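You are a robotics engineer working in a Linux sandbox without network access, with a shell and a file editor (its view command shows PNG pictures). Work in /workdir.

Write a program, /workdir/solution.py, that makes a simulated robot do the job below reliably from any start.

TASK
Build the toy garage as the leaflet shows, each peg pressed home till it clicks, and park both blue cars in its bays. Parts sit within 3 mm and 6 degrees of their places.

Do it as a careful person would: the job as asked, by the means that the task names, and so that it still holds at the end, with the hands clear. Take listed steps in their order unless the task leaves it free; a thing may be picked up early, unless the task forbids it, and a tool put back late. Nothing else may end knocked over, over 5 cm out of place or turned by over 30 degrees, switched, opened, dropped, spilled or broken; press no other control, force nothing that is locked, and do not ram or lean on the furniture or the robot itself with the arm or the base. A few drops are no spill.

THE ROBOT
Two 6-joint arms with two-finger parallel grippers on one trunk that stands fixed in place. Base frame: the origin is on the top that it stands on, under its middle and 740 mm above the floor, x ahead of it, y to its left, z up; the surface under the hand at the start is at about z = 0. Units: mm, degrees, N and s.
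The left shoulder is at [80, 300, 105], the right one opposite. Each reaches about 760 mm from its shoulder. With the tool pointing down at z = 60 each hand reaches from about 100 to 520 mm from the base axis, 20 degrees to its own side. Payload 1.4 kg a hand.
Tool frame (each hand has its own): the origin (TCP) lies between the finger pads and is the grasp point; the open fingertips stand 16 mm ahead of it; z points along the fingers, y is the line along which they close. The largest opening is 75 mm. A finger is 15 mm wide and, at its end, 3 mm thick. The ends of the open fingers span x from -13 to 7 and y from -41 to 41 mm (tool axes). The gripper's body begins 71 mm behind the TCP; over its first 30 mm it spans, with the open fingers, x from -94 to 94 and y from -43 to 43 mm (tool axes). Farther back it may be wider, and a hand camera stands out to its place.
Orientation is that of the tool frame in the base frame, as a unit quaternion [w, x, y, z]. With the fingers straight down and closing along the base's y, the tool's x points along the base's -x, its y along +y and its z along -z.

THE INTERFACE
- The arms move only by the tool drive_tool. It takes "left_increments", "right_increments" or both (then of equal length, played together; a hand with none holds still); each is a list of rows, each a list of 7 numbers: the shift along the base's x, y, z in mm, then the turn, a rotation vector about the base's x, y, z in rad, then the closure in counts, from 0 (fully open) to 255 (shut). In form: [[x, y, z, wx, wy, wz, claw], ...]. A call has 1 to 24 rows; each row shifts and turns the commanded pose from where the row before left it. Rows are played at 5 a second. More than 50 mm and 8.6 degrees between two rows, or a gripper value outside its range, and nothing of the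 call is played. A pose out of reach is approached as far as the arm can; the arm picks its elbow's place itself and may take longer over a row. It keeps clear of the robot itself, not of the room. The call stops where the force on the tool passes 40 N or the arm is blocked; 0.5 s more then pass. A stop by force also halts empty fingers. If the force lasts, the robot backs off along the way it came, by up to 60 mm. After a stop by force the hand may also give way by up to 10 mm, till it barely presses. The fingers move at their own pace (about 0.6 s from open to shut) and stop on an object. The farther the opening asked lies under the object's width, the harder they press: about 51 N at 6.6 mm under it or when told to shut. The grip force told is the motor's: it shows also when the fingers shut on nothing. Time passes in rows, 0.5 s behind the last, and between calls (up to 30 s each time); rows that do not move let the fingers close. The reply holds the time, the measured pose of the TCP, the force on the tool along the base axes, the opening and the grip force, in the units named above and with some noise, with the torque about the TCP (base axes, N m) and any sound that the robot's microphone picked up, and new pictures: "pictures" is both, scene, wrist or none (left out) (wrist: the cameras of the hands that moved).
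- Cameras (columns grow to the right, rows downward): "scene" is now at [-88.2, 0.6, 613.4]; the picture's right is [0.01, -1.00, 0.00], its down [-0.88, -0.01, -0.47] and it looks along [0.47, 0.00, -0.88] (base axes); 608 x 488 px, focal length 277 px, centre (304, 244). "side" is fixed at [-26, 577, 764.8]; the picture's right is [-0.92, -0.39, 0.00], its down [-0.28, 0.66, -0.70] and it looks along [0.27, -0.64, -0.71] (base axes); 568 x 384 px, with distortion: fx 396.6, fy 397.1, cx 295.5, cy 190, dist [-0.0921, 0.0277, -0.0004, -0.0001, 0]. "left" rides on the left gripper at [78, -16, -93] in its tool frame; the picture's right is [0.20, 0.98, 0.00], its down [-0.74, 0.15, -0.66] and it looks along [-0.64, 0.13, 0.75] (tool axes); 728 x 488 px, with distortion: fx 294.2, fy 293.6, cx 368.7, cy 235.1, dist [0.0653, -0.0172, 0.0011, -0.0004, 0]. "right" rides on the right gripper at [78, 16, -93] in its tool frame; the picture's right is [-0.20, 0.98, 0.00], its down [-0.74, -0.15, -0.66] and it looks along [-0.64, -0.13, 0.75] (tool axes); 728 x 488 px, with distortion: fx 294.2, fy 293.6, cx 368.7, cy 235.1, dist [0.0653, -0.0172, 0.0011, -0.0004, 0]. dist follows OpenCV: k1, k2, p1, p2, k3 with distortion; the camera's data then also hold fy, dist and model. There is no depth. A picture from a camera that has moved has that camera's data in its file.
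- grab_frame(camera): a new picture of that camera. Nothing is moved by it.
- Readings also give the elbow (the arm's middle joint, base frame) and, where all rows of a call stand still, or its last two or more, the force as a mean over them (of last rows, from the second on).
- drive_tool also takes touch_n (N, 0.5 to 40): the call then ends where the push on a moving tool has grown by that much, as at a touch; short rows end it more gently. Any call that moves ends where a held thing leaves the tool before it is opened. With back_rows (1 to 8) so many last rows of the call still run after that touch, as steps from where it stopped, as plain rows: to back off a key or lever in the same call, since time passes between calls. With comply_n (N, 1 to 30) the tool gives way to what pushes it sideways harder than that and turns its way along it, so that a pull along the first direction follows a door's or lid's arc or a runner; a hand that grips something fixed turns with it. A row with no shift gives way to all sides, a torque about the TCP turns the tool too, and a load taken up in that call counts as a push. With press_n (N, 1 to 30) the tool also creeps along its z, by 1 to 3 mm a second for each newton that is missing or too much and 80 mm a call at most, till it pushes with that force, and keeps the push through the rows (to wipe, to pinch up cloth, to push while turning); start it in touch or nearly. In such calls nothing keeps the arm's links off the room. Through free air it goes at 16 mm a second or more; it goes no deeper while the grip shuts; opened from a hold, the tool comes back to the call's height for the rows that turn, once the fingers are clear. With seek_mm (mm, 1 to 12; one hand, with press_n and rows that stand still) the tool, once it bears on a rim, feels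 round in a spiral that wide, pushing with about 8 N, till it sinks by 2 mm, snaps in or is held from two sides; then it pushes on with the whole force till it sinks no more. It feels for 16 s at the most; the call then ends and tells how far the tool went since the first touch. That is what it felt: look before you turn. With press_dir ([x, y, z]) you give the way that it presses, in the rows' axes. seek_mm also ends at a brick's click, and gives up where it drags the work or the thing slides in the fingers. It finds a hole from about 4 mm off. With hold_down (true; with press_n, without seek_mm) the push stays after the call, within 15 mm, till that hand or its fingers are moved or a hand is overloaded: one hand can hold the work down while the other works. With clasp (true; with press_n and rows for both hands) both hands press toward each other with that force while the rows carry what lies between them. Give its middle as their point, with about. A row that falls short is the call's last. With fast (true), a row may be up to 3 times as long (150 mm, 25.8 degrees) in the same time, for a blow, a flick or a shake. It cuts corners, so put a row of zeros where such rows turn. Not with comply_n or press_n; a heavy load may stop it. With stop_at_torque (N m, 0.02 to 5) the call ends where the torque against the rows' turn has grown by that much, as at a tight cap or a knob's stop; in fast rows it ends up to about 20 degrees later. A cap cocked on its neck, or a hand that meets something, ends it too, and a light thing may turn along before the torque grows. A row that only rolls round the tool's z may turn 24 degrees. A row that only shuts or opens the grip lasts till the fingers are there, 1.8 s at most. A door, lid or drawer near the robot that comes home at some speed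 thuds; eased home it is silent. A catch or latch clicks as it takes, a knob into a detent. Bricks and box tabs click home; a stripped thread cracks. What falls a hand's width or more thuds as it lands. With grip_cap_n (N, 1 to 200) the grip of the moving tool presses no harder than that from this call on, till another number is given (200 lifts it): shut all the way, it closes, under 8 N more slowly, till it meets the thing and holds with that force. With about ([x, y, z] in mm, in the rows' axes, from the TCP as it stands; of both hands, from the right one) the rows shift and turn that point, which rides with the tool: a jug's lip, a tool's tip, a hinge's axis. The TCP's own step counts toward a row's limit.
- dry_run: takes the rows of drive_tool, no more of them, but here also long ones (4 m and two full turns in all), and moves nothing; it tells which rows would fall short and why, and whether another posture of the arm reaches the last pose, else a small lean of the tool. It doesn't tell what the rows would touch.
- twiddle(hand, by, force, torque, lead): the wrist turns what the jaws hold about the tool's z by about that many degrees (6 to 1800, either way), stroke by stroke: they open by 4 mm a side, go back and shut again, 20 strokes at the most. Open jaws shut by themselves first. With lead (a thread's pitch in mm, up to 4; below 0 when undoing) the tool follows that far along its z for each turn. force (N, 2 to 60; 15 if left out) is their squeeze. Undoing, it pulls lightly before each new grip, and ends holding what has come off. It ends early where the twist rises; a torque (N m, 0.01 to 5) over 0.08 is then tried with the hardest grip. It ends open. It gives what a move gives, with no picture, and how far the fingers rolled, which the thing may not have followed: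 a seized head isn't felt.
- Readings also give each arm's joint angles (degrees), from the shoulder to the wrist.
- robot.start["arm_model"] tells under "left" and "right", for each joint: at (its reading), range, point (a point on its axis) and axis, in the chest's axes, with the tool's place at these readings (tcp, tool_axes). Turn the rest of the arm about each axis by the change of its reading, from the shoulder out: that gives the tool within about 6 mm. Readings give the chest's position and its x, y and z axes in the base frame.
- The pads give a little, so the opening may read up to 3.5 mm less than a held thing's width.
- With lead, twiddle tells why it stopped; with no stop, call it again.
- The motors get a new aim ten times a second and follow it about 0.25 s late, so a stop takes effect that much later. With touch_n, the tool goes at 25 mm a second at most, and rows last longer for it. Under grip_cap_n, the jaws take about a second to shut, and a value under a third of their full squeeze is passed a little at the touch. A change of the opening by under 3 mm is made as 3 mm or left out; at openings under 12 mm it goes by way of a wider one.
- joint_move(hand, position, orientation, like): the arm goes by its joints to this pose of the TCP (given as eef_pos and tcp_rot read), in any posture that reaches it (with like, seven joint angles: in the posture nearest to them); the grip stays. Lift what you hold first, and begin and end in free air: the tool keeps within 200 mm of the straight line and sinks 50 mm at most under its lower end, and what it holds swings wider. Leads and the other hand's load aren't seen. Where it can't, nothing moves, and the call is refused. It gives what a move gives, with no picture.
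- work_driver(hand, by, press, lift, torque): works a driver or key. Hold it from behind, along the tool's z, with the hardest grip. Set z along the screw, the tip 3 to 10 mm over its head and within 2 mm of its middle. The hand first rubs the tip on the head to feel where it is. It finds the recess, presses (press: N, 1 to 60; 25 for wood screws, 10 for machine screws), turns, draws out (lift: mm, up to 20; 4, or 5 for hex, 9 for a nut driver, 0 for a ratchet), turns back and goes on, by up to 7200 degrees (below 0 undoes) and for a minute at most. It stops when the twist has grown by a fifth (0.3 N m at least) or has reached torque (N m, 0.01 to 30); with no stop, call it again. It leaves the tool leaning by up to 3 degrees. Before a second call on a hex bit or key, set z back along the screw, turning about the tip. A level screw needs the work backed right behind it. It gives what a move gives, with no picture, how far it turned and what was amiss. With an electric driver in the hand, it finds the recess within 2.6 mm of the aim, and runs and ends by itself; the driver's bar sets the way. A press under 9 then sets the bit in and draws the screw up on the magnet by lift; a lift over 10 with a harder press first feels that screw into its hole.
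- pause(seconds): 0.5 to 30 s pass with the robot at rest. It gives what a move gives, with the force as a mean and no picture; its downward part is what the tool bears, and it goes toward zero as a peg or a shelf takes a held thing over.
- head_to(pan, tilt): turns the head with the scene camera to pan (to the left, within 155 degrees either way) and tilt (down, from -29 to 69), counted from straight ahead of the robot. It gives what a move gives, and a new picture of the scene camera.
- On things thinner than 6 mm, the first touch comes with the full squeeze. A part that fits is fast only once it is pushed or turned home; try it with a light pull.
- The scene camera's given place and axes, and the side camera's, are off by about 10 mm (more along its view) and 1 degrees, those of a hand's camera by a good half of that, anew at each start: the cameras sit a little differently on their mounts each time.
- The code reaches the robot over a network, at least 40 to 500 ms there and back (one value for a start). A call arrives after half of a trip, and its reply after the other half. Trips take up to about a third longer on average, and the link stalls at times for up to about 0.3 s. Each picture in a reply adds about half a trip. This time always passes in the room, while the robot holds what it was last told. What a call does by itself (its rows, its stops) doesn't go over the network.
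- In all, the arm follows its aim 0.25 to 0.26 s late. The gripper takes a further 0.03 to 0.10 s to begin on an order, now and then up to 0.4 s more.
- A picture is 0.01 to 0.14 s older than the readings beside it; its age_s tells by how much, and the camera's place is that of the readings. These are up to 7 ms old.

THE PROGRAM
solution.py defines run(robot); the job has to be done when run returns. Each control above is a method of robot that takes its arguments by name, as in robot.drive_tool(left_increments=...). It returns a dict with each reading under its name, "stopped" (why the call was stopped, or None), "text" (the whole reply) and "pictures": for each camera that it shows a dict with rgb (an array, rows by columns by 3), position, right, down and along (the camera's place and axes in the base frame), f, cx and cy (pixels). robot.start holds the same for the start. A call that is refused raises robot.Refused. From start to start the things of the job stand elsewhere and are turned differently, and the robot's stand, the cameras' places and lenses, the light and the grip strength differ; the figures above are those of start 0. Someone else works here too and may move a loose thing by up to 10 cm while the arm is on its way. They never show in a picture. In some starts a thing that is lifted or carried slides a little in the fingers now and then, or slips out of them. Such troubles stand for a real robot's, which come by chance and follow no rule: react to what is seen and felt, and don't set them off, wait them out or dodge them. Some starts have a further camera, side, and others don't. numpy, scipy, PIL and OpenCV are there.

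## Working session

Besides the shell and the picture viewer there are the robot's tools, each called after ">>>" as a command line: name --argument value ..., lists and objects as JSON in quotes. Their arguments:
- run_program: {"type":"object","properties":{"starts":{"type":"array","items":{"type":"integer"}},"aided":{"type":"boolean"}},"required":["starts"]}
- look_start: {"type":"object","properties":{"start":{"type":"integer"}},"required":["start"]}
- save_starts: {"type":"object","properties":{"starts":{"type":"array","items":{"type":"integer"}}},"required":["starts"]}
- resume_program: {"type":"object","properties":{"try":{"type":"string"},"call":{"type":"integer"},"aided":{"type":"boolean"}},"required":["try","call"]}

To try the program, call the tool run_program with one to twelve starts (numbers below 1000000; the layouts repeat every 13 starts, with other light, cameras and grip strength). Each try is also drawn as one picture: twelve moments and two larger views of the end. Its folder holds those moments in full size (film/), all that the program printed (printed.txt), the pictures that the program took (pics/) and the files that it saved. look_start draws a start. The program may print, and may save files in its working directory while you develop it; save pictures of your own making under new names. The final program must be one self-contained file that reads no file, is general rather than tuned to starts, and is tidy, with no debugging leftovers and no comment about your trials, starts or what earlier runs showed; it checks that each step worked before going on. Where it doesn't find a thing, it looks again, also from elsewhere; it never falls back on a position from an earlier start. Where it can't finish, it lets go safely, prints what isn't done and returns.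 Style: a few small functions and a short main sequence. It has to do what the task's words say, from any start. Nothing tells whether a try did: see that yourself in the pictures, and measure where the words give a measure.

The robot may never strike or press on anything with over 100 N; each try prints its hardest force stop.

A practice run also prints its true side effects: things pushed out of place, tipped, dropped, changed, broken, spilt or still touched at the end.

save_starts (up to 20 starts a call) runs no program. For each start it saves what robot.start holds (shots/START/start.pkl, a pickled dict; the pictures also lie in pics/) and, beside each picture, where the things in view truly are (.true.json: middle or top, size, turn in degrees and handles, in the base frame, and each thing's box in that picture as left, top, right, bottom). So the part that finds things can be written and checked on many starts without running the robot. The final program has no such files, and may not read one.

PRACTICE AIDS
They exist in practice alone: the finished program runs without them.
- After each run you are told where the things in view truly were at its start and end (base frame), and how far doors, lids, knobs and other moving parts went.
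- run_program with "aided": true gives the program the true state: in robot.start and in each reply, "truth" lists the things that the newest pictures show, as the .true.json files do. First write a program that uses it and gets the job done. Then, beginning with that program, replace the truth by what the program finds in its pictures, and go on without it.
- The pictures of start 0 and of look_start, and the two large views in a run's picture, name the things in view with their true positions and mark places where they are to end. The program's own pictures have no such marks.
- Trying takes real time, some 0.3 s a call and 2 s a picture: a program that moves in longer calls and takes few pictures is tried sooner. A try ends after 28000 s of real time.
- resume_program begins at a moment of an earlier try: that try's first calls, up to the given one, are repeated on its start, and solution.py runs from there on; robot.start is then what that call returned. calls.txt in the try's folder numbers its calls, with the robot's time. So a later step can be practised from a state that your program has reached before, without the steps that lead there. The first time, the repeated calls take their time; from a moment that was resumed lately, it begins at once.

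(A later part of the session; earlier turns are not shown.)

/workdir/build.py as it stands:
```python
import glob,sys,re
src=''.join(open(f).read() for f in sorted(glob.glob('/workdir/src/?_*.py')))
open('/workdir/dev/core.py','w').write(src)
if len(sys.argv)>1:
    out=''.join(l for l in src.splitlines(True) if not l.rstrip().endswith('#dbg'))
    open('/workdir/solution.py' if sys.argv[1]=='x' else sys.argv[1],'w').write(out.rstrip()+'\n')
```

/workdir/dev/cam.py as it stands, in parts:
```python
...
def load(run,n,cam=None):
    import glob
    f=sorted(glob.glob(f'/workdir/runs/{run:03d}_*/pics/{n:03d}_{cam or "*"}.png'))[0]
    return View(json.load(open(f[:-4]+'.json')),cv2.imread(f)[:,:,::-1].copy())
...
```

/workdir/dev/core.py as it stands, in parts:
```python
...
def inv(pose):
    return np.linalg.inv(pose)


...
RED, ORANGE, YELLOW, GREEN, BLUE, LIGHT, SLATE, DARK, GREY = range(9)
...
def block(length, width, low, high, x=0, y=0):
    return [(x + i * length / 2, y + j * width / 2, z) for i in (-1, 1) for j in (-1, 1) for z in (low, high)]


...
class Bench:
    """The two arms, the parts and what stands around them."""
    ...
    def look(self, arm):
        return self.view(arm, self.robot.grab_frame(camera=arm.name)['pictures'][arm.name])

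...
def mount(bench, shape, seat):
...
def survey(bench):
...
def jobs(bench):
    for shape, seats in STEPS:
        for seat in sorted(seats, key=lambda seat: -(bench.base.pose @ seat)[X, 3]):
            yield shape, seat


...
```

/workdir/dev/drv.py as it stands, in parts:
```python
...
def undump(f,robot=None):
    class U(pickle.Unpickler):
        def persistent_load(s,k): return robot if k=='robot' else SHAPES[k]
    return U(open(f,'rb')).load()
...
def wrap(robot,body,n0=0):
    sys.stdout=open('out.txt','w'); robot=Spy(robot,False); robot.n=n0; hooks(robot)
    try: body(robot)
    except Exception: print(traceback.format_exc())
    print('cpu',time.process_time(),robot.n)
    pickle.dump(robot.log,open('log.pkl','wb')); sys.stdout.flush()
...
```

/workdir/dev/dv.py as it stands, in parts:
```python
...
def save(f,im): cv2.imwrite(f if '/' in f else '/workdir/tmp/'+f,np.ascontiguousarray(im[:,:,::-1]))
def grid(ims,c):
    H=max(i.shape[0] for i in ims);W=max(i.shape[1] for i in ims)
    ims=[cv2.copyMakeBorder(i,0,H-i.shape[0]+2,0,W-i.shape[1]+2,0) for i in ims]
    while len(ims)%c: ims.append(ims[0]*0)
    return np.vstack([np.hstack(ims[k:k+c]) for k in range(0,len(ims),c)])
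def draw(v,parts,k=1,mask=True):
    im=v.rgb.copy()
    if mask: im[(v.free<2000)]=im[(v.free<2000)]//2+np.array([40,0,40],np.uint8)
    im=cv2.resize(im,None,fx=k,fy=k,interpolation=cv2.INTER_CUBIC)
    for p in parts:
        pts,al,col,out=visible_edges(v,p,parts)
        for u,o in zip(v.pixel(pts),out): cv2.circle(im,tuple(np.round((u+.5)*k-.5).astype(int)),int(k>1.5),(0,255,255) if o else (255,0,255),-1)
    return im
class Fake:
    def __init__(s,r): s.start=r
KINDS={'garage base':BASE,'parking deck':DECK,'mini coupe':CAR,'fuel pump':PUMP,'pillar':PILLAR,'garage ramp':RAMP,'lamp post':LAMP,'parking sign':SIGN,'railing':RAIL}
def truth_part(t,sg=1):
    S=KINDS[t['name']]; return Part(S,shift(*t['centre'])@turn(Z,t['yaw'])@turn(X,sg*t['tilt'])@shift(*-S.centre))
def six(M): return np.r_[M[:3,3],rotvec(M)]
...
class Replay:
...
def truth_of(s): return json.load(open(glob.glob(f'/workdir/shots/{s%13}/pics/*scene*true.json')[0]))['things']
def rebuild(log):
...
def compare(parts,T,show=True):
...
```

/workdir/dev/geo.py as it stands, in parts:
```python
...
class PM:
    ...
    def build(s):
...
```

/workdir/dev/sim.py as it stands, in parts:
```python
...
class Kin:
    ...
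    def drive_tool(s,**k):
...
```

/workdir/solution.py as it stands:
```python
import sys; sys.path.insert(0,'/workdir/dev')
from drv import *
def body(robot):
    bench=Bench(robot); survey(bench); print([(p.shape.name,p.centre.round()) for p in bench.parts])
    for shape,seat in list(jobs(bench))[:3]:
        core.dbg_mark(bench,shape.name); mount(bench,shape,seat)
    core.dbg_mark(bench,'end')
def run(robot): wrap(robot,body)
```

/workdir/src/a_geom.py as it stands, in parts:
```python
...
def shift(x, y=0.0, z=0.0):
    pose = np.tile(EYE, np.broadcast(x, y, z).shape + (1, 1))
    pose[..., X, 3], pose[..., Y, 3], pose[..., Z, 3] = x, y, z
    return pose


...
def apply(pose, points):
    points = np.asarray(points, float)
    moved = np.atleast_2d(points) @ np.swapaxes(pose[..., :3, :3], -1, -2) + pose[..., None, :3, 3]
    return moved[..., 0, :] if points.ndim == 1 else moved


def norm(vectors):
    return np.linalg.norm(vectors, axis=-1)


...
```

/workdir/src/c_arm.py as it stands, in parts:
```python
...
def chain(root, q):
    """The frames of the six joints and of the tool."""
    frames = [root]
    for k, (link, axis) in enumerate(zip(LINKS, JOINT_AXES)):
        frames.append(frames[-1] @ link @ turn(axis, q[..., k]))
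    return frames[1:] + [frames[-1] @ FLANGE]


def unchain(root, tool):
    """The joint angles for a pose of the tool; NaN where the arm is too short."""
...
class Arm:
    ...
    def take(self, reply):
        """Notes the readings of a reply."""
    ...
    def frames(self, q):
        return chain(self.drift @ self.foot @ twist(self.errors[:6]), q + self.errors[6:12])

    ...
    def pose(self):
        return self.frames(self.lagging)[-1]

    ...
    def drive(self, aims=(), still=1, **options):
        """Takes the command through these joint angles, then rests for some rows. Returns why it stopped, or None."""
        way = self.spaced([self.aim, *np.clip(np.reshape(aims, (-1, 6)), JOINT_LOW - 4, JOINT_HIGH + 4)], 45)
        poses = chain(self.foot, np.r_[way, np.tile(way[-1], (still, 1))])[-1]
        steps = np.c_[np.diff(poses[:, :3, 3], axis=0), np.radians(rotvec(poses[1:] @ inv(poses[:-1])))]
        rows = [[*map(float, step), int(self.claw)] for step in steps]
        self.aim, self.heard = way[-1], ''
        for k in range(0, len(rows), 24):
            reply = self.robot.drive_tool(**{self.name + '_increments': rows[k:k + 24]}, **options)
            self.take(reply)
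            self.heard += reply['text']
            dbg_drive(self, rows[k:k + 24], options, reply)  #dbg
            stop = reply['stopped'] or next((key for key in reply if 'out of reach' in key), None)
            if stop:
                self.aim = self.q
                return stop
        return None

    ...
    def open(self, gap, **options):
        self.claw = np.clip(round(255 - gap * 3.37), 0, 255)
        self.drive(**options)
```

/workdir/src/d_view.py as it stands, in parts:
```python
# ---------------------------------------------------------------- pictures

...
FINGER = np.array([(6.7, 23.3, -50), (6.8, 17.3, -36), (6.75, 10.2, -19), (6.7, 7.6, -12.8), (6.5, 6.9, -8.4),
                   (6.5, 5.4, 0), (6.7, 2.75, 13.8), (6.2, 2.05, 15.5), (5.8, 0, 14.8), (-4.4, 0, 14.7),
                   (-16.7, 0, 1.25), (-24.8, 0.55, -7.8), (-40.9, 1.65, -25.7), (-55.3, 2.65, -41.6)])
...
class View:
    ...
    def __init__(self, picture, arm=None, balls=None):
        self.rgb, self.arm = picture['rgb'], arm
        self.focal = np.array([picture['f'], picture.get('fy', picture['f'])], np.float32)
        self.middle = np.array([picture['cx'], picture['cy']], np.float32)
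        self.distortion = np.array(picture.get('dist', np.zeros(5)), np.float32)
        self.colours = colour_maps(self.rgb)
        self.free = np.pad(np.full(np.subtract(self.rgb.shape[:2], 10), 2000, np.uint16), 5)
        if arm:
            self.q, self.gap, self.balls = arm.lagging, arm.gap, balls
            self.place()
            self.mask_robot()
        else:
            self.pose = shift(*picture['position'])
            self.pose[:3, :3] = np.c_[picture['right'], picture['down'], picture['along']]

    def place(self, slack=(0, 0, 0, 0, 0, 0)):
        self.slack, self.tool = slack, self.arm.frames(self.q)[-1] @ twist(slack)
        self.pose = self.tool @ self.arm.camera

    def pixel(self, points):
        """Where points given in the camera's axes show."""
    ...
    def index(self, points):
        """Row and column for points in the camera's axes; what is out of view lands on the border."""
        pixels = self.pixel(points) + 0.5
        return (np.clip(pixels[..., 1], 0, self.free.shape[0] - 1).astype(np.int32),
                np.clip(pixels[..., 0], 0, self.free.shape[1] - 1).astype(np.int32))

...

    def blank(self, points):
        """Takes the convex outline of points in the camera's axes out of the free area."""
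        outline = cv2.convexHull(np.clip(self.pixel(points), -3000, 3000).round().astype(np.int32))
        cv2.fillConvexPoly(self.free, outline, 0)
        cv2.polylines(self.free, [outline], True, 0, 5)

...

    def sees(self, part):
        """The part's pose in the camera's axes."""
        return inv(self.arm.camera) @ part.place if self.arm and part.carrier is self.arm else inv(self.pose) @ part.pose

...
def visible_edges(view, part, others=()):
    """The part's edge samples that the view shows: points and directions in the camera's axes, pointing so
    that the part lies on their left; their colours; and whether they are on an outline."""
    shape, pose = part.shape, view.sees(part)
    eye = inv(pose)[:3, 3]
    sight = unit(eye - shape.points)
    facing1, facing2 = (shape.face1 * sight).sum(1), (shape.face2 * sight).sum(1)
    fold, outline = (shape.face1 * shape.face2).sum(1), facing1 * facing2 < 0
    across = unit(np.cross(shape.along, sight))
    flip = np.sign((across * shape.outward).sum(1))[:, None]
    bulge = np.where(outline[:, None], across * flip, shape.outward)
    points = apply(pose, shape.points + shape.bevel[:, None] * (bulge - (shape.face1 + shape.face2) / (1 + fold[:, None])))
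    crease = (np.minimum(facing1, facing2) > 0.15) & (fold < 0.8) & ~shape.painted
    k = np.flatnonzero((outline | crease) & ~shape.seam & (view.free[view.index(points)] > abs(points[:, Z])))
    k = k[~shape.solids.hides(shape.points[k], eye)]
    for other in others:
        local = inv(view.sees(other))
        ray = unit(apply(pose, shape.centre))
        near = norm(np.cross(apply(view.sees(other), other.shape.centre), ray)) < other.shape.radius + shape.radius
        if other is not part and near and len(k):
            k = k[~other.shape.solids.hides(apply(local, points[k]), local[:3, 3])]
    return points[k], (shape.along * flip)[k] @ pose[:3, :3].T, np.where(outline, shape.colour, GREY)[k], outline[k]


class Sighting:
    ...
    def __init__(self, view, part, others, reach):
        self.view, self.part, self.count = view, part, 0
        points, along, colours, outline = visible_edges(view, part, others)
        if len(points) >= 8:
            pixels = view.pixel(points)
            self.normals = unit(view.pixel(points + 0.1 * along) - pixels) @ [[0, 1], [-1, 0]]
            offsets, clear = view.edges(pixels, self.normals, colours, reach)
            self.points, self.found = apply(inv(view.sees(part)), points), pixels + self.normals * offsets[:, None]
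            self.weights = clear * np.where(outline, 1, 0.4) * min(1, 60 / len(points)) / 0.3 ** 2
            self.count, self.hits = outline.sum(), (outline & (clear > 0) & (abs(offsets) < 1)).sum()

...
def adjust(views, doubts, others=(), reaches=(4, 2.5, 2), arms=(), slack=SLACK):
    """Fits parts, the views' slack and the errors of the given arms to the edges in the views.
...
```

View /workdir/runs/011_start0/film.png

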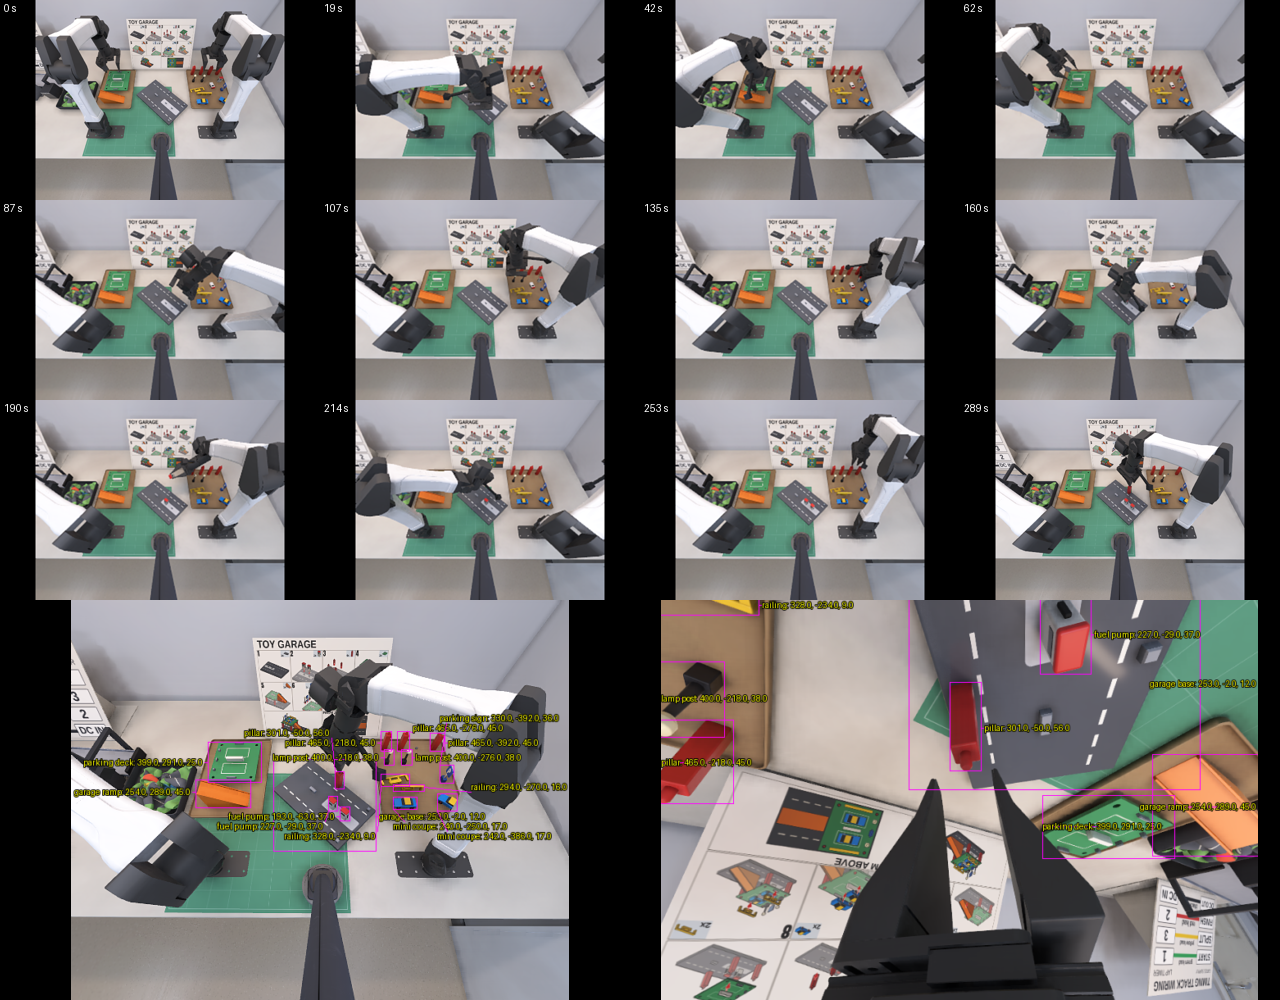

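```bash
cd /workdir/dev; cat >> drv.py <<'E'
import re
def load_log(d):
    "the Spy log with the pictures put back"
    log=pickle.load(open(f'{d}/log.pkl','rb')); fs=sorted(f for f in glob.glob(f'{d}/pics/*.png') if not os.path.basename(f).startswith('000_')); k=0
    for i,(n,a,r) in enumerate(log):
        if n in('grab_frame','head_to'):
            cam=a.get('camera','scene'); f=fs[k]; k+=1; assert f.endswith(cam+'.png'),(f,cam)
            if cam=='scene': j=json.load(open(f[:-3]+'json')); base={x:np.array(j[x]) for x in j if x in('position','right','down','along','f','cx','cy')}
            else: base=log[0][2]['pictures'][cam] if cam in log[0][2].get('pictures',{}) else json.load(open(f[:-3]+'json'))
            r['pictures']=Lazy(cam,base,f)
    return log
class Lazy:
    def __init__(s,cam,base,f): s.base,s.f=base,f
    def __getitem__(s,k): return dict(s.base,rgb=np.ascontiguousarray(cv2.imread(s.f)[:,:,::-1]))
def crop(v,parts,focus,k=4,half=(75,75),raw=False):
    u=v.pixel(apply(v.sees(focus),focus.shape.centre)); x0=int(np.clip(u[0]-half[0],0,728-2*half[0])); y0=int(np.clip(u[1]-half[1],0,488-2*half[1]))
    im=draw(v,[] if raw else parts,k,not raw); return im[y0*k:(y0+2*half[1])*k,x0*k:(x0+2*half[0])*k]
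def replay(d,cp,body,onview,n0=None):
    "re-runs body(bench) from a checkpoint on the logged replies"
    log=load_log(d); n=int(cp); r=Replay(log); r.k=n-(n0 or 0); bench=undump(f'{d}/cp{n:04d}.pkl',r)
    core.dbg=lambda *a:None; core.dbg_view=lambda b,a,v,f:onview(r.k+(n0 or 0),b,a,v,f)
    try: body(bench)
    except (AssertionError,IndexError,Trouble) as e: print('replay ended',repr(e))
    return bench
def next_job(bench):
    n=sum(p.carrier is bench.base for p in bench.parts); return list(jobs(bench))[n]
E
cat > u8.py <<'E'
from drv import *
ims=[]
def on(n,b,a,v,f):
    if n in (63,66,126,143,148,162):
        p=a.load or min(f,key=lambda p:norm(p.centre-a.pose[:3,3])); ims.append(crop(v,b.parts,p,4,(62,80)))
for cp in (47,88,136): replay('../runs/011_start0',cp,lambda b:mount(b,*next_job(b)),on)
save('a.png',grid(ims,3))
E
python u8.py
```

```text
(no output)
```

View /workdir/tmp/a.png

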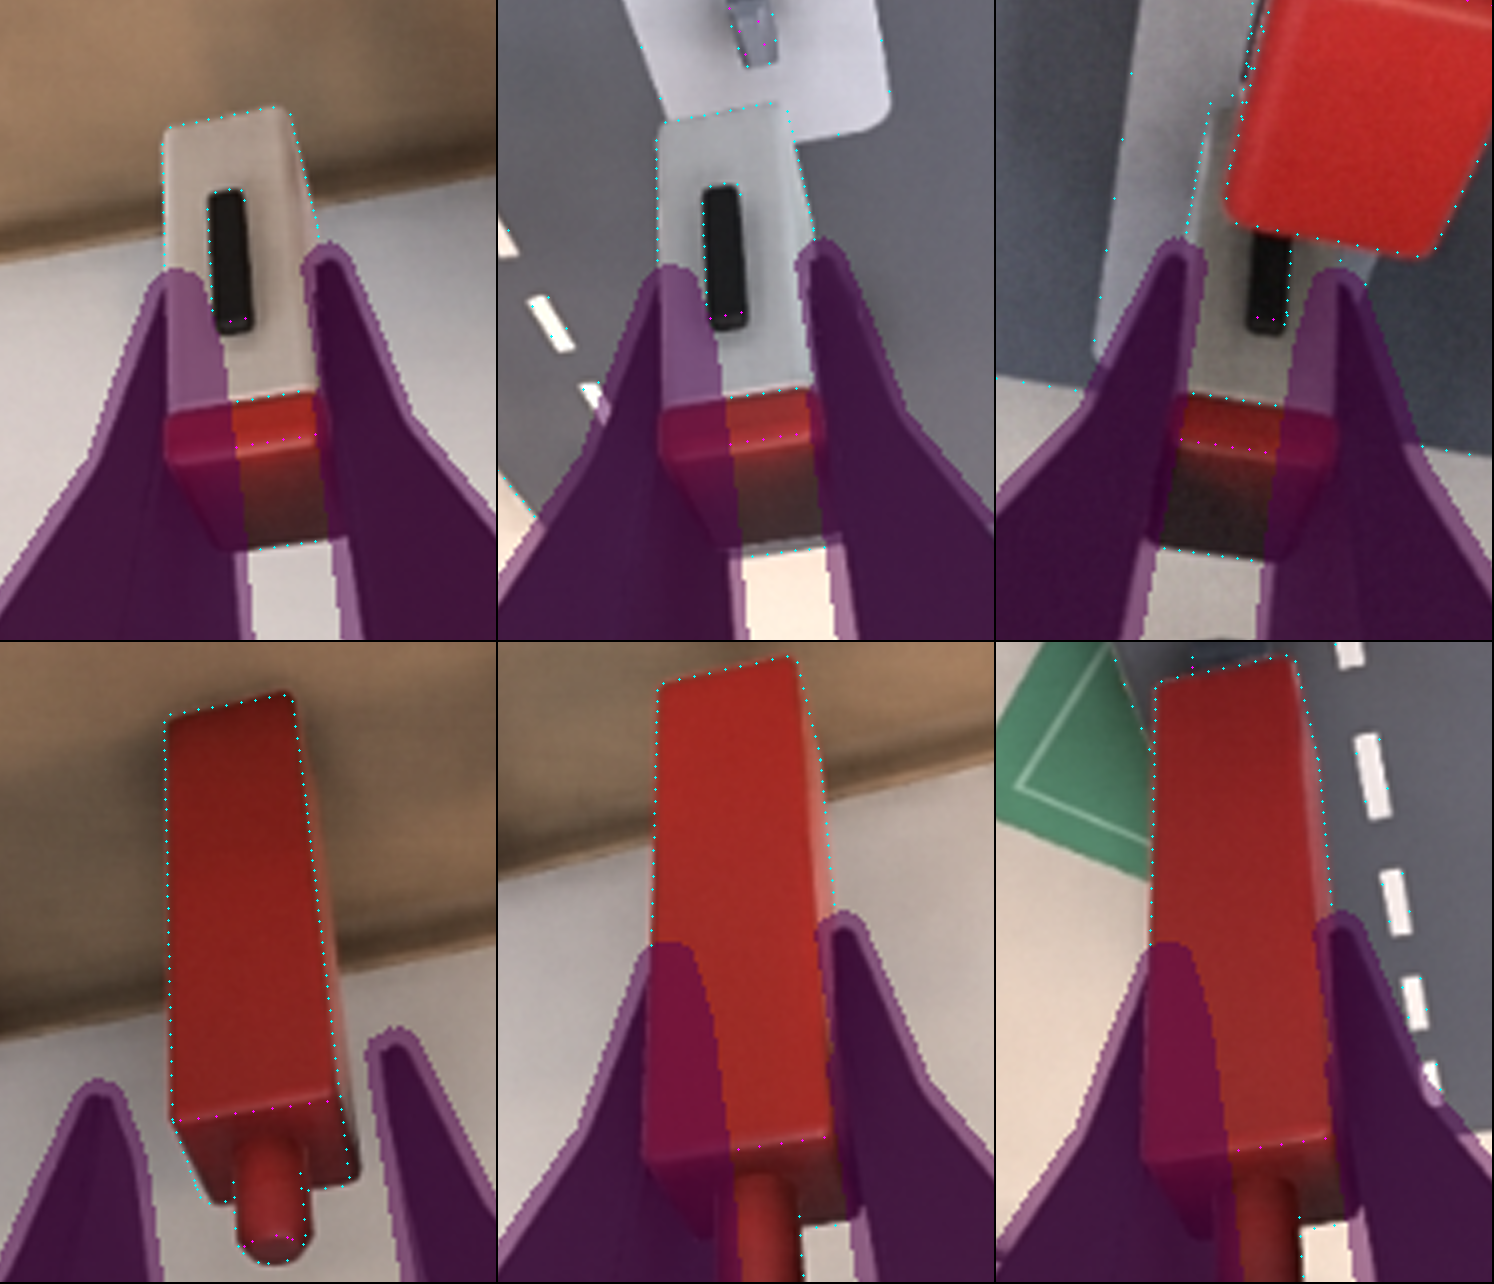

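```bash
cd /workdir/dev; cat > u9.py <<'E'
from drv import *
V={}
def on(n,b,a,v,f):
    p=a.load or min(f,key=lambda p:norm(p.centre-a.pose[:3,3])); V[n]=(copy.copy(v),v.sees(p),a.pose.copy()); 
    if n in(141,143): print(n,[(q.shape.name,q.centre) for q in f])
    if n in (141,143):
        T=[truth_part(t) for t in truth_of(0) if t['name'] in('pillar','lamp post','parking sign')]
        w=copy.copy(v); tp=min(T,key=lambda q:norm(q.centre-p.centre))
        w.tool=shift(*(tp.centre-p.centre))@w.tool; s=inv(a.frames(w.q)[-1])@w.tool; w.place(six(s))
        r=adjust([w],{q:FIXED for q in T},T,(8,6,4,3,2,2),slack=ASTRAY*10)
        print(' truthfit',[(round(x,2),c) for x,c in r.values()]); 
        print(' centre in camera: truthfit',apply(w.sees(tp),tp.shape.centre),'mine',apply(v.sees(p),p.shape.centre))
        ims.append(crop(w,T,tp,4,(62,80)))
        adjust([w],{tp:LOOSE*2},T,(4,3,2,2),slack=FIXED); print(' alone',apply(w.sees(tp),tp.shape.centre))
        ims.append(crop(w,T,tp,4,(62,80)))
    if n==148: print('held',apply(v.sees(p),p.shape.centre),'nominal',apply(inv(a.camera)@inv(a.grasp),p.shape.centre))
ims=[]
replay('../runs/011_start0',136,lambda b:mount(b,*next_job(b)),on)
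save('a.png',grid(ims,4))
E
python u9.py
```

```text
141 [('pillar', array([ 469.62, -223.61,   45.38])), ('pillar', array([ 468.81, -343.33,   45.11])), ('pillar', array([ 466.13, -402.08,   47.32])), ('pillar', array([ 467.11, -283.91,   47.27])), ('lamp', array([ 401.46, -282.95,   38.52]))]
 truthfit [(np.float64(0.73), np.int64(116)), (np.float64(1.0), np.int64(118)), (np.float64(0.79), np.int64(119)), (np.float64(0.93), np.int64(118)), (np.float64(0.0), np.int64(0)), (np.float64(0.95), np.int64(20)), (np.float64(0.0), np.int64(0))]
 centre in camera: truthfit [  2.69 -48.1  175.54] mine [  2.37 -49.26 181.34]
 alone [  2.64 -48.76 178.57]
143 [('pillar', array([ 469.81, -223.41,   45.26])), ('pillar', array([ 468.97, -343.67,   45.35])), ('pillar', array([ 466.36, -402.1 ,   47.27])), ('pillar', array([ 466.62, -283.95,   47.53])), ('lamp', array([ 401.34, -282.7 ,   38.2 ]))]
 truthfit [(np.float64(0.54), np.int64(97)), (np.float64(0.95), np.int64(118)), (np.float64(0.98), np.int64(120)), (np.float64(0.75), np.int64(116)), (np.float64(0.0), np.int64(0)), (np.float64(0.94), np.int64(17)), (np.float64(0.0), np.int64(0))]
 centre in camera: truthfit [  1.61 -24.7  143.91] mine [  0.9  -25.01 149.04]
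 alone [  1.63 -24.81 146.86]
held [ -0.42  -8.03 131.12] nominal [  0.33  -8.96 135.17]
```

View /workdir/tmp/a.png

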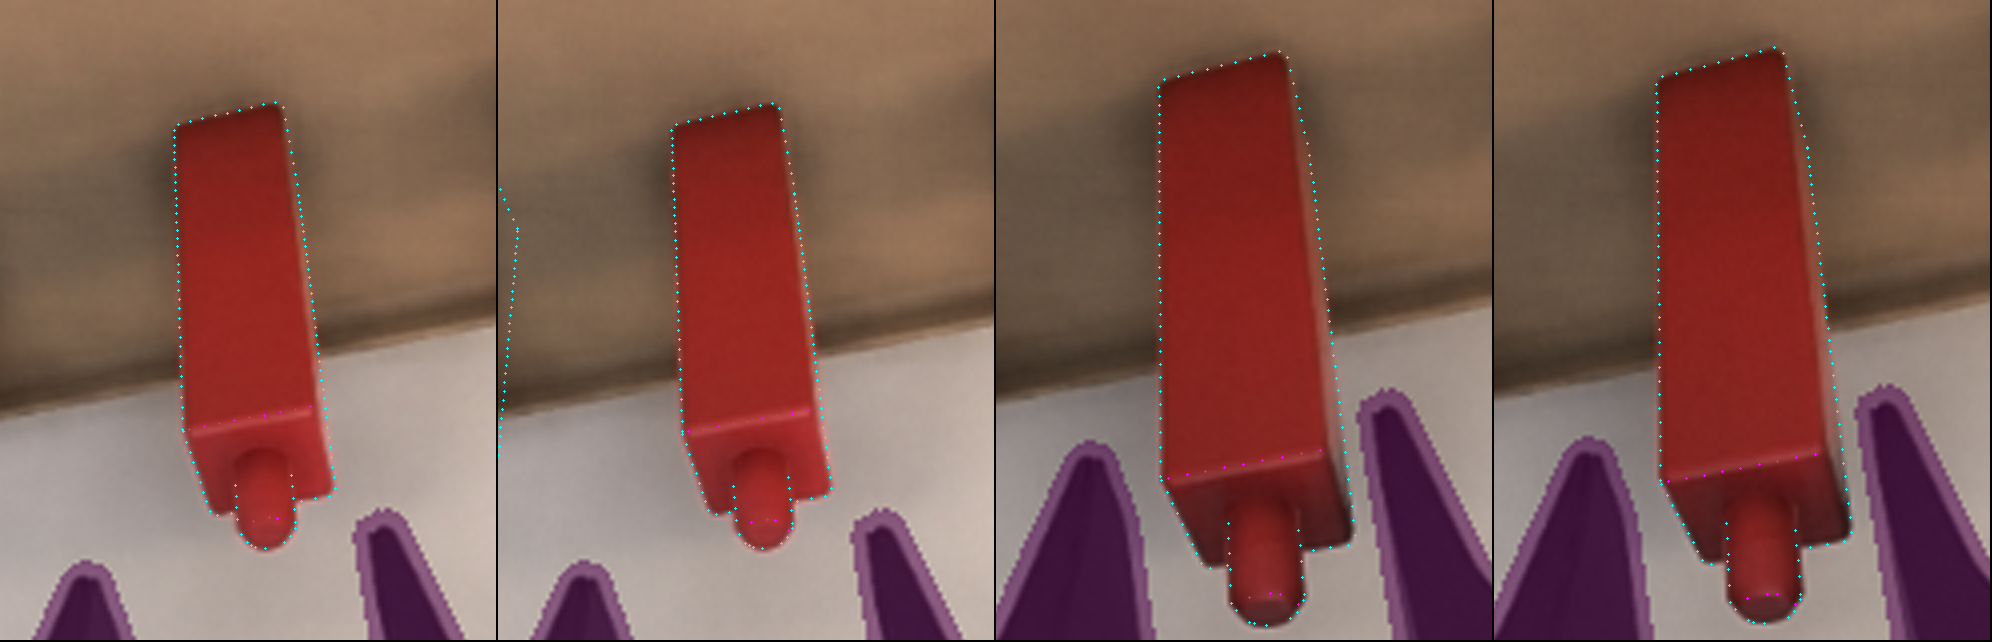

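```bash
cd /workdir
cat > tmp/ed.py <<'E'
def sub(f,a,b):
    f='/workdir/src/'+f; s=open(f).read(); assert s.count(a)==1,(f,a,s.count(a))
    open(f,'w').write(s.replace(a,b))
def cut(f,a,b,new):
    f='/workdir/src/'+f; s=open(f).read(); assert s.count(a)==1,(f,a,s.count(a)); i=s.index(a); j=s.index(b,i+1) if b else len(s)
    open(f,'w').write(s[:i]+new+s[j:])
E
cd tmp; python - <<'E'
from ed import *
cut('d_view.py','    def blank(self, points):','    def sees(','''    def blank(self, points, value=0):
        """Marks the convex outline of points on the hand in the map of the free area."""
        pixels = self.pixel(apply(inv(self.arm.camera), points))
        outline = cv2.convexHull(np.clip(pixels, -3000, 3000).round().astype(np.int32))
        cv2.fillConvexPoly(self.free, outline, value)
        cv2.polylines(self.free, [outline], True, value, 5)

    def mask_robot(self):
        camera, middles = self.arm.camera, apply(inv(self.pose), self.balls[:, :3])
        self.free[:] = 2000
        for k in np.argsort(-middles[:, Z]):
            if middles[k, Z] > max(self.balls[k, 3] + 10, 0.5 * norm(middles[k])):
                cv2.circle(self.free, np.int32(self.pixel(middles[k])), int(
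                    (self.balls[k, 3] + 2.5) * self.focal[0] * norm(middles[k]) / middles[k, Z] ** 2), int(middles[k, Z]), -1)
        root = np.array([(6.7, 3, -70), (6.7, 25, -70), (-65, 3, -55)])
        for side in (self.arm.side, -self.arm.side):
            for points in (FINGER[3:12], np.r_[FINGER[:4], FINGER[11:], [(6.7, 0.5, -8)], root]):
                self.blank((points + [0, self.gap / 2, 0]) * [1, side, 1], 1)
            rows, columns = np.nonzero(self.free == 1)
            rays = (np.c_[columns, rows] - self.middle) / self.focal
            rays = np.c_[rays / (1 + self.distortion[0] * norm(rays)[:, None] ** 2), np.ones(len(rays))] @ camera[:3, :3].T
            to_front = (camera[X, 3] - 8) / np.maximum(-rays[:, X], 0.2)
            to_pad = (self.gap / 2 + 1.5 - side * camera[Y, 3]) / np.maximum(side * rays[:, Y], 0.01)
            self.free[rows, columns] = np.clip(np.maximum(to_front, to_pad * (side * camera[Y, 3] < self.gap / 2 - 3)), 2, 160)
        self.blank(block(100, 190, -75, -58, -42))
        cv2.rectangle(self.free, (0, 0), np.subtract(self.free.shape[::-1], 1), 0, 9)

''')
sub('d_view.py',"    return points[k], (shape.along * flip)[k] @ pose[:3, :3].T, np.where(outline, shape.colour, GREY)[k], outline[k]",
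"""    grazing = (np.maximum(facing1, facing2) < 0.22) & (fold < 0.8)
    trust = np.where(outline, np.where(grazing, 0.1, 1), 0.4)
    return points[k], (shape.along * flip)[k] @ pose[:3, :3].T, np.where(outline, shape.colour, GREY)[k], trust[k]""")
sub('d_view.py','that the part lies on their left; their colours; and whether they are on an outline."""','that the part lies on their left; their colours; and how far to trust them (1 on a plain outline)."""')
sub('d_view.py',"points, along, colours, outline = visible_edges","points, along, colours, trust = visible_edges")
sub('d_view.py',"""            self.weights = clear * np.where(outline, 1, 0.4) * min(1, 60 / len(points)) / 0.3 ** 2
            self.count, self.hits = outline.sum(), (outline & (clear > 0) & (abs(offsets) < 1)).sum()""",
"""            self.weights = clear * trust * min(1, 60 / len(points)) / 0.3 ** 2
            self.count, self.hits = (trust == 1).sum(), ((trust == 1) & (clear > 0) & (abs(offsets) < 1)).sum()""")
sub('c_arm.py',"self.heard += reply['text']","self.heard += reply.get('heard', '')")
E
cd ..; sed -i "s/(0,255,255) if o else (255,0,255)/(0,255,255) if o==1 else (255,0,255) if o>.2 else (255,255,0)/; s/if mask: im\[(v.free<2000)\]=im\[(v.free<2000)\]\/\/2+np.array(\[40,0,40\],np.uint8)/if mask: m=v.free<110; im[m]=im[m]\/\/2+np.array([40,0,40],np.uint8)/" dev/dv.py; python build.py; cd dev
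cat >> drv.py <<'E'
def views_at(d,want,base=0):
    "bench states and raw pictures as stored by the driver at each look"
    log=load_log(d); out=[]
    for n in want:
        bench,name,rough,marks=undump(f'{d}/s{n:04d}.pkl',Fake(None)); arm=bench.arms[name=='right']
        r=Replay(log); r.k=n-1-base; bench.robot=r; out.append((bench,arm,marks,rough))
    return out
E
python - <<'E'
import sys
from drv import *
res=[]
for s in (0,3,9):
    log=pickle.load(open(f'../runs/010_start{s}/log.pkl','rb')); bench,views=rebuild(log); t=time.time()
    core.tour=lambda b,base:views
    survey(bench); out,M=compare(bench.parts,truth_of(s),False); print(s,len(bench.parts),' '.join(f'{p.shape.name[:3]}{d:.1f}' for p,e,d in out),round(time.time()-t))
E
```

```text
0 16 bas3.4 dec3.1 pil3.5 pil1.9 pil2.2 pil2.5 ram3.4 car1.9 car1.1 sig1.9 rai1.1 rai1.3 pum2.1 pum2.1 lam0.8 lam1.2 11
3 16 bas3.3 dec4.4 pil0.9 pil1.0 pil1.8 pil29.3 ram4.0 car2.5 car1.8 sig1.0 rai1.5 rai1.9 pum0.7 pum0.7 lam1.2 lam1.6 12
9 15 bas2.9 dec3.3 pil1.5 pil1.2 pil1.5 pil8.5 ram3.5 car1.2 car1.3 sig0.9 rai3.5 rai0.6 pum0.8 pum1.3 lam0.6 11
```

```bash
cd /workdir/dev; cat >> drv.py <<'E'
def joint_steps(d):
    "(call, arm, aims through the call, q before, q after, reply) for each drive"
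    log=pickle.load(open(f'{d}/log.pkl','rb')); b=Bench(Fake(log[0][2])); T={a:chain(a.foot,a.q)[-1] for a in b.arms}; out=[]
    for n,(name,k,r) in enumerate(log):
        for a in b.arms:
            if name=='drive_tool' and a.name+'_increments' in k:
                aims=[unchain(a.foot,T[a])]; q0=a.q
                for row in k[a.name+'_increments']:
                    M=T[a].copy(); M[:3,3]+=row[:3]; M[:3,:3]=Rotation.from_rotvec(row[3:6]).as_matrix()@M[:3,:3]; T[a]=M; aims.append(unchain(a.foot,M))
                a.take(r); out.append((n,a.name,np.array(aims),q0,a.q,r))
                if r['stopped']: T[a]=chain(a.foot,a.q)[-1]
    return out
E
python - <<'E'
from drv import *
for n,h,aims,q0,q1,r in joint_steps('../runs/011_start0'):
    if 51<=n<=61 or 67<=n<=77 or 151<=n<=163: print(n,len(aims)-1,'lead0',aims[0]-q0,'cmd',aims[-1]-aims[0],'moved',q1-q0,'lead1',aims[-1]-q1)
E
```

```text
51 5 lead0 [ 0.26  0.52 -0.79  0.71 -0.62  0.82] cmd [-1.84  2.01  8.12 -9.54 -1.6  -2.46] moved [-1.27  1.29  6.74 -7.89 -1.23 -1.24] lead1 [-0.31  1.24  0.59 -0.94 -0.99 -0.4 ]
53 2 lead0 [-0.31  1.24  0.59 -0.94 -0.99 -0.4 ] cmd [ 0.    0.41 -0.    0.   -0.32 -0.74] moved [ 0.04  0.27  0.21 -0.32 -0.62 -0.37] lead1 [-0.35  1.37  0.39 -0.62 -0.69 -0.78]
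54 3 lead0 [-0.35  1.37  0.39 -0.62 -0.69 -0.78] cmd [-0.92  0.79  3.27 -4.73  1.36 -0.42] moved [-0.87  0.94  3.02 -4.38  0.15 -0.68] lead1 [-0.4   1.22  0.64 -0.97  0.51 -0.52]
55 2 lead0 [-0.4   1.22  0.64 -0.97  0.51 -0.52] cmd [-0.    0.17  0.   -0.    0.   -0.71] moved [-0.24  0.13  0.14 -0.37  0.07 -0.51] lead1 [-0.16  1.26  0.5  -0.6   0.45 -0.72]
56 2 lead0 [-0.16  1.26  0.5  -0.6   0.45 -0.72] cmd [0.   0.   0.   1.47 0.5  0.  ] moved [ 0.04  0.26  0.28  0.2   0.13 -0.13] lead1 [-0.2   0.99  0.22  0.66  0.81 -0.59]
57 2 lead0 [-0.2   0.99  0.22  0.66  0.81 -0.59] cmd [-0.   -2.08  0.    0.    0.32  2.39] moved [-0.03 -0.03 -0.16  0.18  0.49  0.8 ] lead1 [-0.17 -1.05  0.38  0.48  0.65  1.01]
58 2 lead0 [-0.17 -1.05  0.38  0.48  0.65  1.01] cmd [-0.   -0.42  0.    0.   -1.63  0.32] moved [ 0.02 -0.14  0.12  0.01 -0.22  0.6 ] lead1 [-0.19 -1.33  0.26  0.48 -0.77  0.74]
59 2 lead0 [-0.19 -1.33  0.26  0.48 -0.77  0.74] cmd [-0.   -0.35  0.   -1.54  0.   -2.01] moved [-0.01 -0.16 -0.06 -0.09 -0.1  -0.68] lead1 [-0.17 -1.52  0.32 -0.97 -0.67 -0.59]
60 2 lead0 [-0.17 -1.52  0.32 -0.97 -0.67 -0.59] cmd [ 0.   -0.16  0.   -0.    1.07 -0.  ] moved [-0.01 -0.25 -0.01 -0.1   0.09 -0.16] lead1 [-0.16 -1.44  0.33 -0.87  0.3  -0.43]
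61 1 lead0 [-0.16 -1.44  0.33 -0.87  0.3  -0.43] cmd [0. 0. 0. 0. 0. 0.] moved [ 0.03 -0.36  0.17 -0.6  -0.03 -0.03] lead1 [-0.2  -1.08  0.17 -0.27  0.33 -0.4 ]
67 4 lead0 [-0.12  0.79 -0.19 -0.3   0.17 -0.5 ] cmd [-1.    3.61  2.35 -4.66  1.65 -1.41] moved [-0.38  3.43  1.38 -3.82  0.72 -0.86] lead1 [-0.74  0.97  0.79 -1.13  1.11 -1.04]
69 2 lead0 [-0.74  0.97  0.79 -1.13  1.11 -1.04] cmd [ 0.   -0.    0.    2.28  0.    2.65] moved [-0.37  0.07  0.18  0.17  0.59  0.63] lead1 [-0.37  0.89  0.61  0.98  0.52  0.98]
70 2 lead0 [-0.37  0.89  0.61  0.98  0.52  0.98] cmd [-0.    0.    0.    0.19  0.    0.64] moved [-0.02  0.13  0.04  0.52  0.06  0.98] lead1 [-0.35  0.76  0.56  0.65  0.46  0.64]
71 2 lead0 [-0.35  0.76  0.56  0.65  0.46  0.64] cmd [ 0.   -1.87  0.   -1.79 -0.   -1.95] moved [-0.05 -0.1   0.05 -0.05 -0.01 -0.43] lead1 [-0.3  -1.01  0.51 -1.09  0.47 -0.87]
72 2 lead0 [-0.3  -1.01  0.51 -1.09  0.47 -0.87] cmd [ 0.   -0.22  0.   -0.33  0.    1.57] moved [ 0.01 -0.03  0.   -0.35 -0.06  0.16] lead1 [-0.31 -1.21  0.51 -1.07  0.54  0.54]
73 2 lead0 [-0.31 -1.21  0.51 -1.07  0.54  0.54] cmd [ 0.   -0.25  0.    0.    0.54 -2.31] moved [-0.   -0.07 -0.04 -0.13  0.44 -0.82] lead1 [-0.31 -1.39  0.55 -0.94  0.64 -0.96]
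74 2 lead0 [-0.31 -1.39  0.55 -0.94  0.64 -0.96] cmd [-0.    2.33  0.   -0.    0.   -0.53] moved [ 0.04  0.04  0.13 -0.14 -0.06 -0.62] lead1 [-0.36  0.9   0.41 -0.8   0.7  -0.87]
76 2 lead0 [-0.36  0.9   0.41 -0.8   0.7  -0.87] cmd [ 0.   -3.73  3.96 -4.18 -0.    0.  ] moved [ 0.01 -1.67  3.56 -3.83  0.04 -0.05] lead1 [-0.36 -1.16  0.81 -1.15  0.65 -0.82]
77 2 lead0 [-0.36 -1.16  0.81 -1.15  0.65 -0.82] cmd [ 1.91 -0.13  1.31 -1.65 -2.61  2.07] moved [ 1.07 -0.71  1.45 -1.61 -1.35  0.46] lead1 [ 0.48 -0.59  0.67 -1.19 -0.6   0.79]
151 4 lead0 [ 0.01  1.2   0.23 -0.03 -0.38  0.14] cmd [ 1.14  0.22  6.28 -6.93 -1.67  0.97] moved [ 0.58  0.16  5.89 -5.94 -1.03  0.52] lead1 [ 0.57  1.26  0.62 -1.02 -1.01  0.58]
153 2 lead0 [ 0.57  1.26  0.62 -1.02 -1.01  0.58] cmd [-0.    0.54  0.   -0.   -0.    0.81] moved [ 0.15  0.45  0.16 -0.28 -0.32  0.74] lead1 [ 0.43  1.35  0.46 -0.74 -0.69  0.65]
154 2 lead0 [ 0.43  1.35  0.46 -0.74 -0.69  0.65] cmd [-0.    0.2   0.    0.    1.32 -2.44] moved [ 0.09  0.53  0.11 -0.04  0.18 -1.1 ] lead1 [ 0.34  1.01  0.35 -0.7   0.45 -0.7 ]
155 2 lead0 [ 0.34  1.01  0.35 -0.7   0.45 -0.7 ] cmd [ 0.   -2.13 -0.    0.   -0.    1.5 ] moved [-0.02 -0.06 -0.07  0.01  0.03  0.14] lead1 [ 0.36 -1.05  0.42 -0.71  0.42  0.67]
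156 2 lead0 [ 0.36 -1.05  0.42 -0.71  0.42  0.67] cmd [ 0.  -0.3 -0.  -0.  -0.   0. ] moved [ 0.01  0.02 -0.07  0.06 -0.    0.03] lead1 [ 0.35 -1.37  0.49 -0.76  0.43  0.64]
157 2 lead0 [ 0.35 -1.37  0.49 -0.76  0.43  0.64] cmd [ 0.   -0.26  0.   -0.    0.    0.18] moved [ 0.07 -0.08 -0.02 -0.05 -0.03 -0.01] lead1 [ 0.28 -1.55  0.51 -0.71  0.45  0.83]
159 2 lead0 [ 0.28 -1.55  0.51 -0.71  0.45  0.83] cmd [ 0.   -0.24 -0.   -0.    0.    0.51] moved [-0.06 -0.65  0.1  -0.2   0.07  0.43] lead1 [ 0.34 -1.13  0.41 -0.51  0.38  0.91]
160 2 lead0 [ 0.34 -1.13  0.41 -0.51  0.38  0.91] cmd [ 0.   -0.    0.    1.42 -0.   -1.93] moved [ 0.05  0.   -0.03  0.1  -0.06 -0.3 ] lead1 [ 0.29 -1.14  0.45  0.81  0.44 -0.73]
161 2 lead0 [ 0.29 -1.14  0.45  0.81  0.44 -0.73] cmd [ 0.   -0.    0.    0.2  -0.    1.46] moved [ 0.04 -0.   -0.06  0.26  0.04  0.1 ] lead1 [ 0.25 -1.14  0.5   0.74  0.41  0.63]
163 2 lead0 [ 0.25 -1.14  0.5   0.74  0.41  0.63] cmd [ 0.    3.5  -0.   -1.76  0.    0.25] moved [ 0.02  0.98  0.09 -0.21 -0.05  0.27] lead1 [ 0.22  1.37  0.41 -0.81  0.46  0.61]
```

```bash
cd /workdir; cat > solution.py <<'E'
import sys; sys.path.insert(0,'/workdir/dev')
from drv import *
def show(r):
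    print({k:v for k,v in r.items() if k not in('text','pictures','truth') and not k.startswith(('left','chest','head')) and 'elbow' not in k and 'allow' not in k}, list(r['pictures']))
    if r.get('truth'): print([(t['centre'],t['yaw'],t['tilt']) for t in r['truth'] if t['name'] in('pillar','garage base') and t['centre'][0]<400])
def body(robot):
    z=[0,0,0,0,0,0,255]
    show(robot.drive_tool(right_increments=[[0,0,5,0,0,0,255],z],pictures='wrist'))
    show(robot.drive_tool(right_increments=[z]*2,pictures='wrist'))
    show(robot.drive_tool(right_increments=[z]*2,press_n=24,seek_mm=4,press_dir=[0,0,-1],pictures='wrist'))
    show(robot.drive_tool(right_increments=[z]*2,pictures='wrist'))
def run(robot): wrap(robot,body)
E
```

```text
(no output)
```

>>> resume_program --try "011_start0" --call 164 --aided true

```text
start 0: the program ran to its end; ended at 286 s after 4 calls; force stops 0; side effects: garage pillar is still touched; picture: runs/012_start0/film.png
truly, at the start (base frame, mm): garage base middle [253.0, -2.0, 12.0], turned 46.0 degrees; parking deck middle [399.0, 291.0, 25.0], turned -90.0 degrees; mini coupe middle [240.0, -250.0, 17.0], turned -90.0 degrees; mini coupe middle [242.0, -386.0, 17.0], turned -132.0 degrees; fuel pump middle [361.0, -336.0, 12.0], turned -78.0 degrees; fuel pump middle [400.0, -392.0, 27.0], turned -90.0 degrees; pillar middle [465.0, -218.0, 45.0], turned -90.0 degrees; pillar middle [465.0, -276.0, 45.0], turned -90.0 degrees; pillar middle [465.0, -334.0, 45.0], turned -90.0 degrees; pillar middle [465.0, -392.0, 45.0], turned -90.0 degrees; garage ramp middle [254.0, 289.0, 45.0], turned -90.0 degrees; lamp post middle [400.0, -218.0, 38.0], turned -90.0 degrees; lamp post middle [400.0,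 -276.0, 38.0], turned -90.0 degrees; parking sign middle [330.0, -392.0, 36.0], turned -90.0 degrees; railing middle [328.0, -234.0, 9.0], turned 103.0 degrees; railing middle [294.0, -270.0, 16.0], turned -90.0 degrees
truly, at the end (base frame, mm): garage base middle [253.0, -2.0, 12.0], turned 46.0 degrees; parking deck middle [399.0, 291.0, 25.0], turned -90.0 degrees; mini coupe middle [240.0, -250.0, 17.0], turned -90.0 degrees; mini coupe middle [242.0, -386.0, 17.0], turned -132.0 degrees; fuel pump middle [193.0, -63.0, 37.0], turned 45.0 degrees; fuel pump middle [227.0, -28.0, 37.0], turned 46.0 degrees; pillar middle [465.0, -218.0, 45.0], turned -90.0 degrees; pillar middle [465.0, -276.0, 45.0], turned -90.0 degrees; pillar middle [301.0, -50.0, 55.0], turned -43.0 degrees; pillar middle [465.0, -392.0, 45.0], turned -90.0 degrees; garage ramp middle [254.0, 289.0, 45.0], turned -90.0 degrees; lamp post middle [400.0, -218.0, 38.0], turned -90.0 degrees; lamp post middle [400.0, -276.0, 38.0], turned -90.0 degrees; parking sign middle [330.0, -392.0, 36.0], turned -90.0 degrees; railing middle [328.0, -234.0, 9.0], turned 103.0 degrees; railing middle [294.0, -270.0, 16.0], turned -90.0 degrees
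```

```bash
cd /workdir; cat runs/012*/out.txt; cat runs/012*/calls.txt | tail -6
```

```text
{'stopped': None, 'clock': 276.9, 'right_eef_pos': [301.5, -44.6, 80.0], 'right_tcp_rot': [0.122, -0.377, 0.917, 0.047], 'right_ft_force': [0.4, 0.6, 2.2], 'right_wrist_torque': [-0.04, 0.04, -0.04], 'right_gripper_width': 17.0, 'right_grip_force': 51.3, 'right_joint angles': [46.8, 13.7, 0.0, 98.7, 52.6, 91.0, 2.1]} ['right']
[([253.0, -2.0, 12.0], 45.0, 0), ([299.0, -51.0, 65.0], -43.0, 2)]
{'stopped': None, 'clock': 277.9, 'right_eef_pos': [301.5, -44.7, 80.0], 'right_tcp_rot': [0.122, -0.376, 0.917, 0.046], 'right_ft_force': [0.0, 0.7, 1.5], 'right_mean force': [0.09, 0.51, 1.78], 'right_wrist_torque': [-0.09, 0.0, 0.01], 'right_gripper_width': 17.0, 'right_grip_force': 51.4, 'right_joint angles': [46.8, 13.7, 0.0, 98.7, 52.6, 90.9, 2.1]} ['right']
[([253.0, -2.0, 12.0], 45.0, 0), ([299.0, -51.0, 65.0], -43.0, 2)]
{'stopped': 'stopped in row 2 (right hand): it sank and bears again, or is held from two sides; the commanded pose is now the measured one', 'clock': 284.5, 'right_eef_pos': [303.3, -42.8, 69.9], 'right_tcp_rot': [0.119, -0.379, 0.917, 0.047], 'right_ft_force': [0.6, 0.7, 4.0], 'right_mean force': [-1.08, -0.45, 7.99], 'right_wrist_torque': [-0.19, 0.27, 0.07], 'right_gripper_width': 17.0, 'right_grip_force': 51.4, 'right_joint angles': [46.7, 14.9, 0.0, 99.6, 50.8, 90.6, 1.7], 'the right tool went since the first touch': [2.2, 1.6, -9.7], 'heard': 'snap', 'stopped in row 2 (right hand)': 'it sank and bears again, or is held from two sides; the commanded pose is now the measured one'} ['right']
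[([253.0, -2.0, 12.0], 46.0, 0), ([301.0, -50.0, 55.0], -43.0, 1)]
{'stopped': None, 'clock': 285.6, 'right_eef_pos': [303.2, -42.7, 70.3], 'right_tcp_rot': [0.12, -0.379, 0.916, 0.048], 'right_ft_force': [1.0, 1.6, 1.0], 'right_mean force': [0.76, 0.72, 1.51], 'right_wrist_torque': [-0.19, 0.26, 0.05], 'right_gripper_width': 17.0, 'right_grip_force': 50.7, 'right_joint angles': [46.7, 14.8, 0.0, 99.5, 50.9, 90.6, 1.7]} ['right']
[([253.0, -2.0, 12.0], 46.0, 0), ([301.0, -50.0, 55.0], -43.0, 1)]
cpu 0.94223693 4
163 274.9 s drive_tool
164 275.9 s drive_tool
165 276.9 s drive_tool
166 277.9 s drive_tool
167 284.5 s drive_tool
168 285.6 s drive_tool
```

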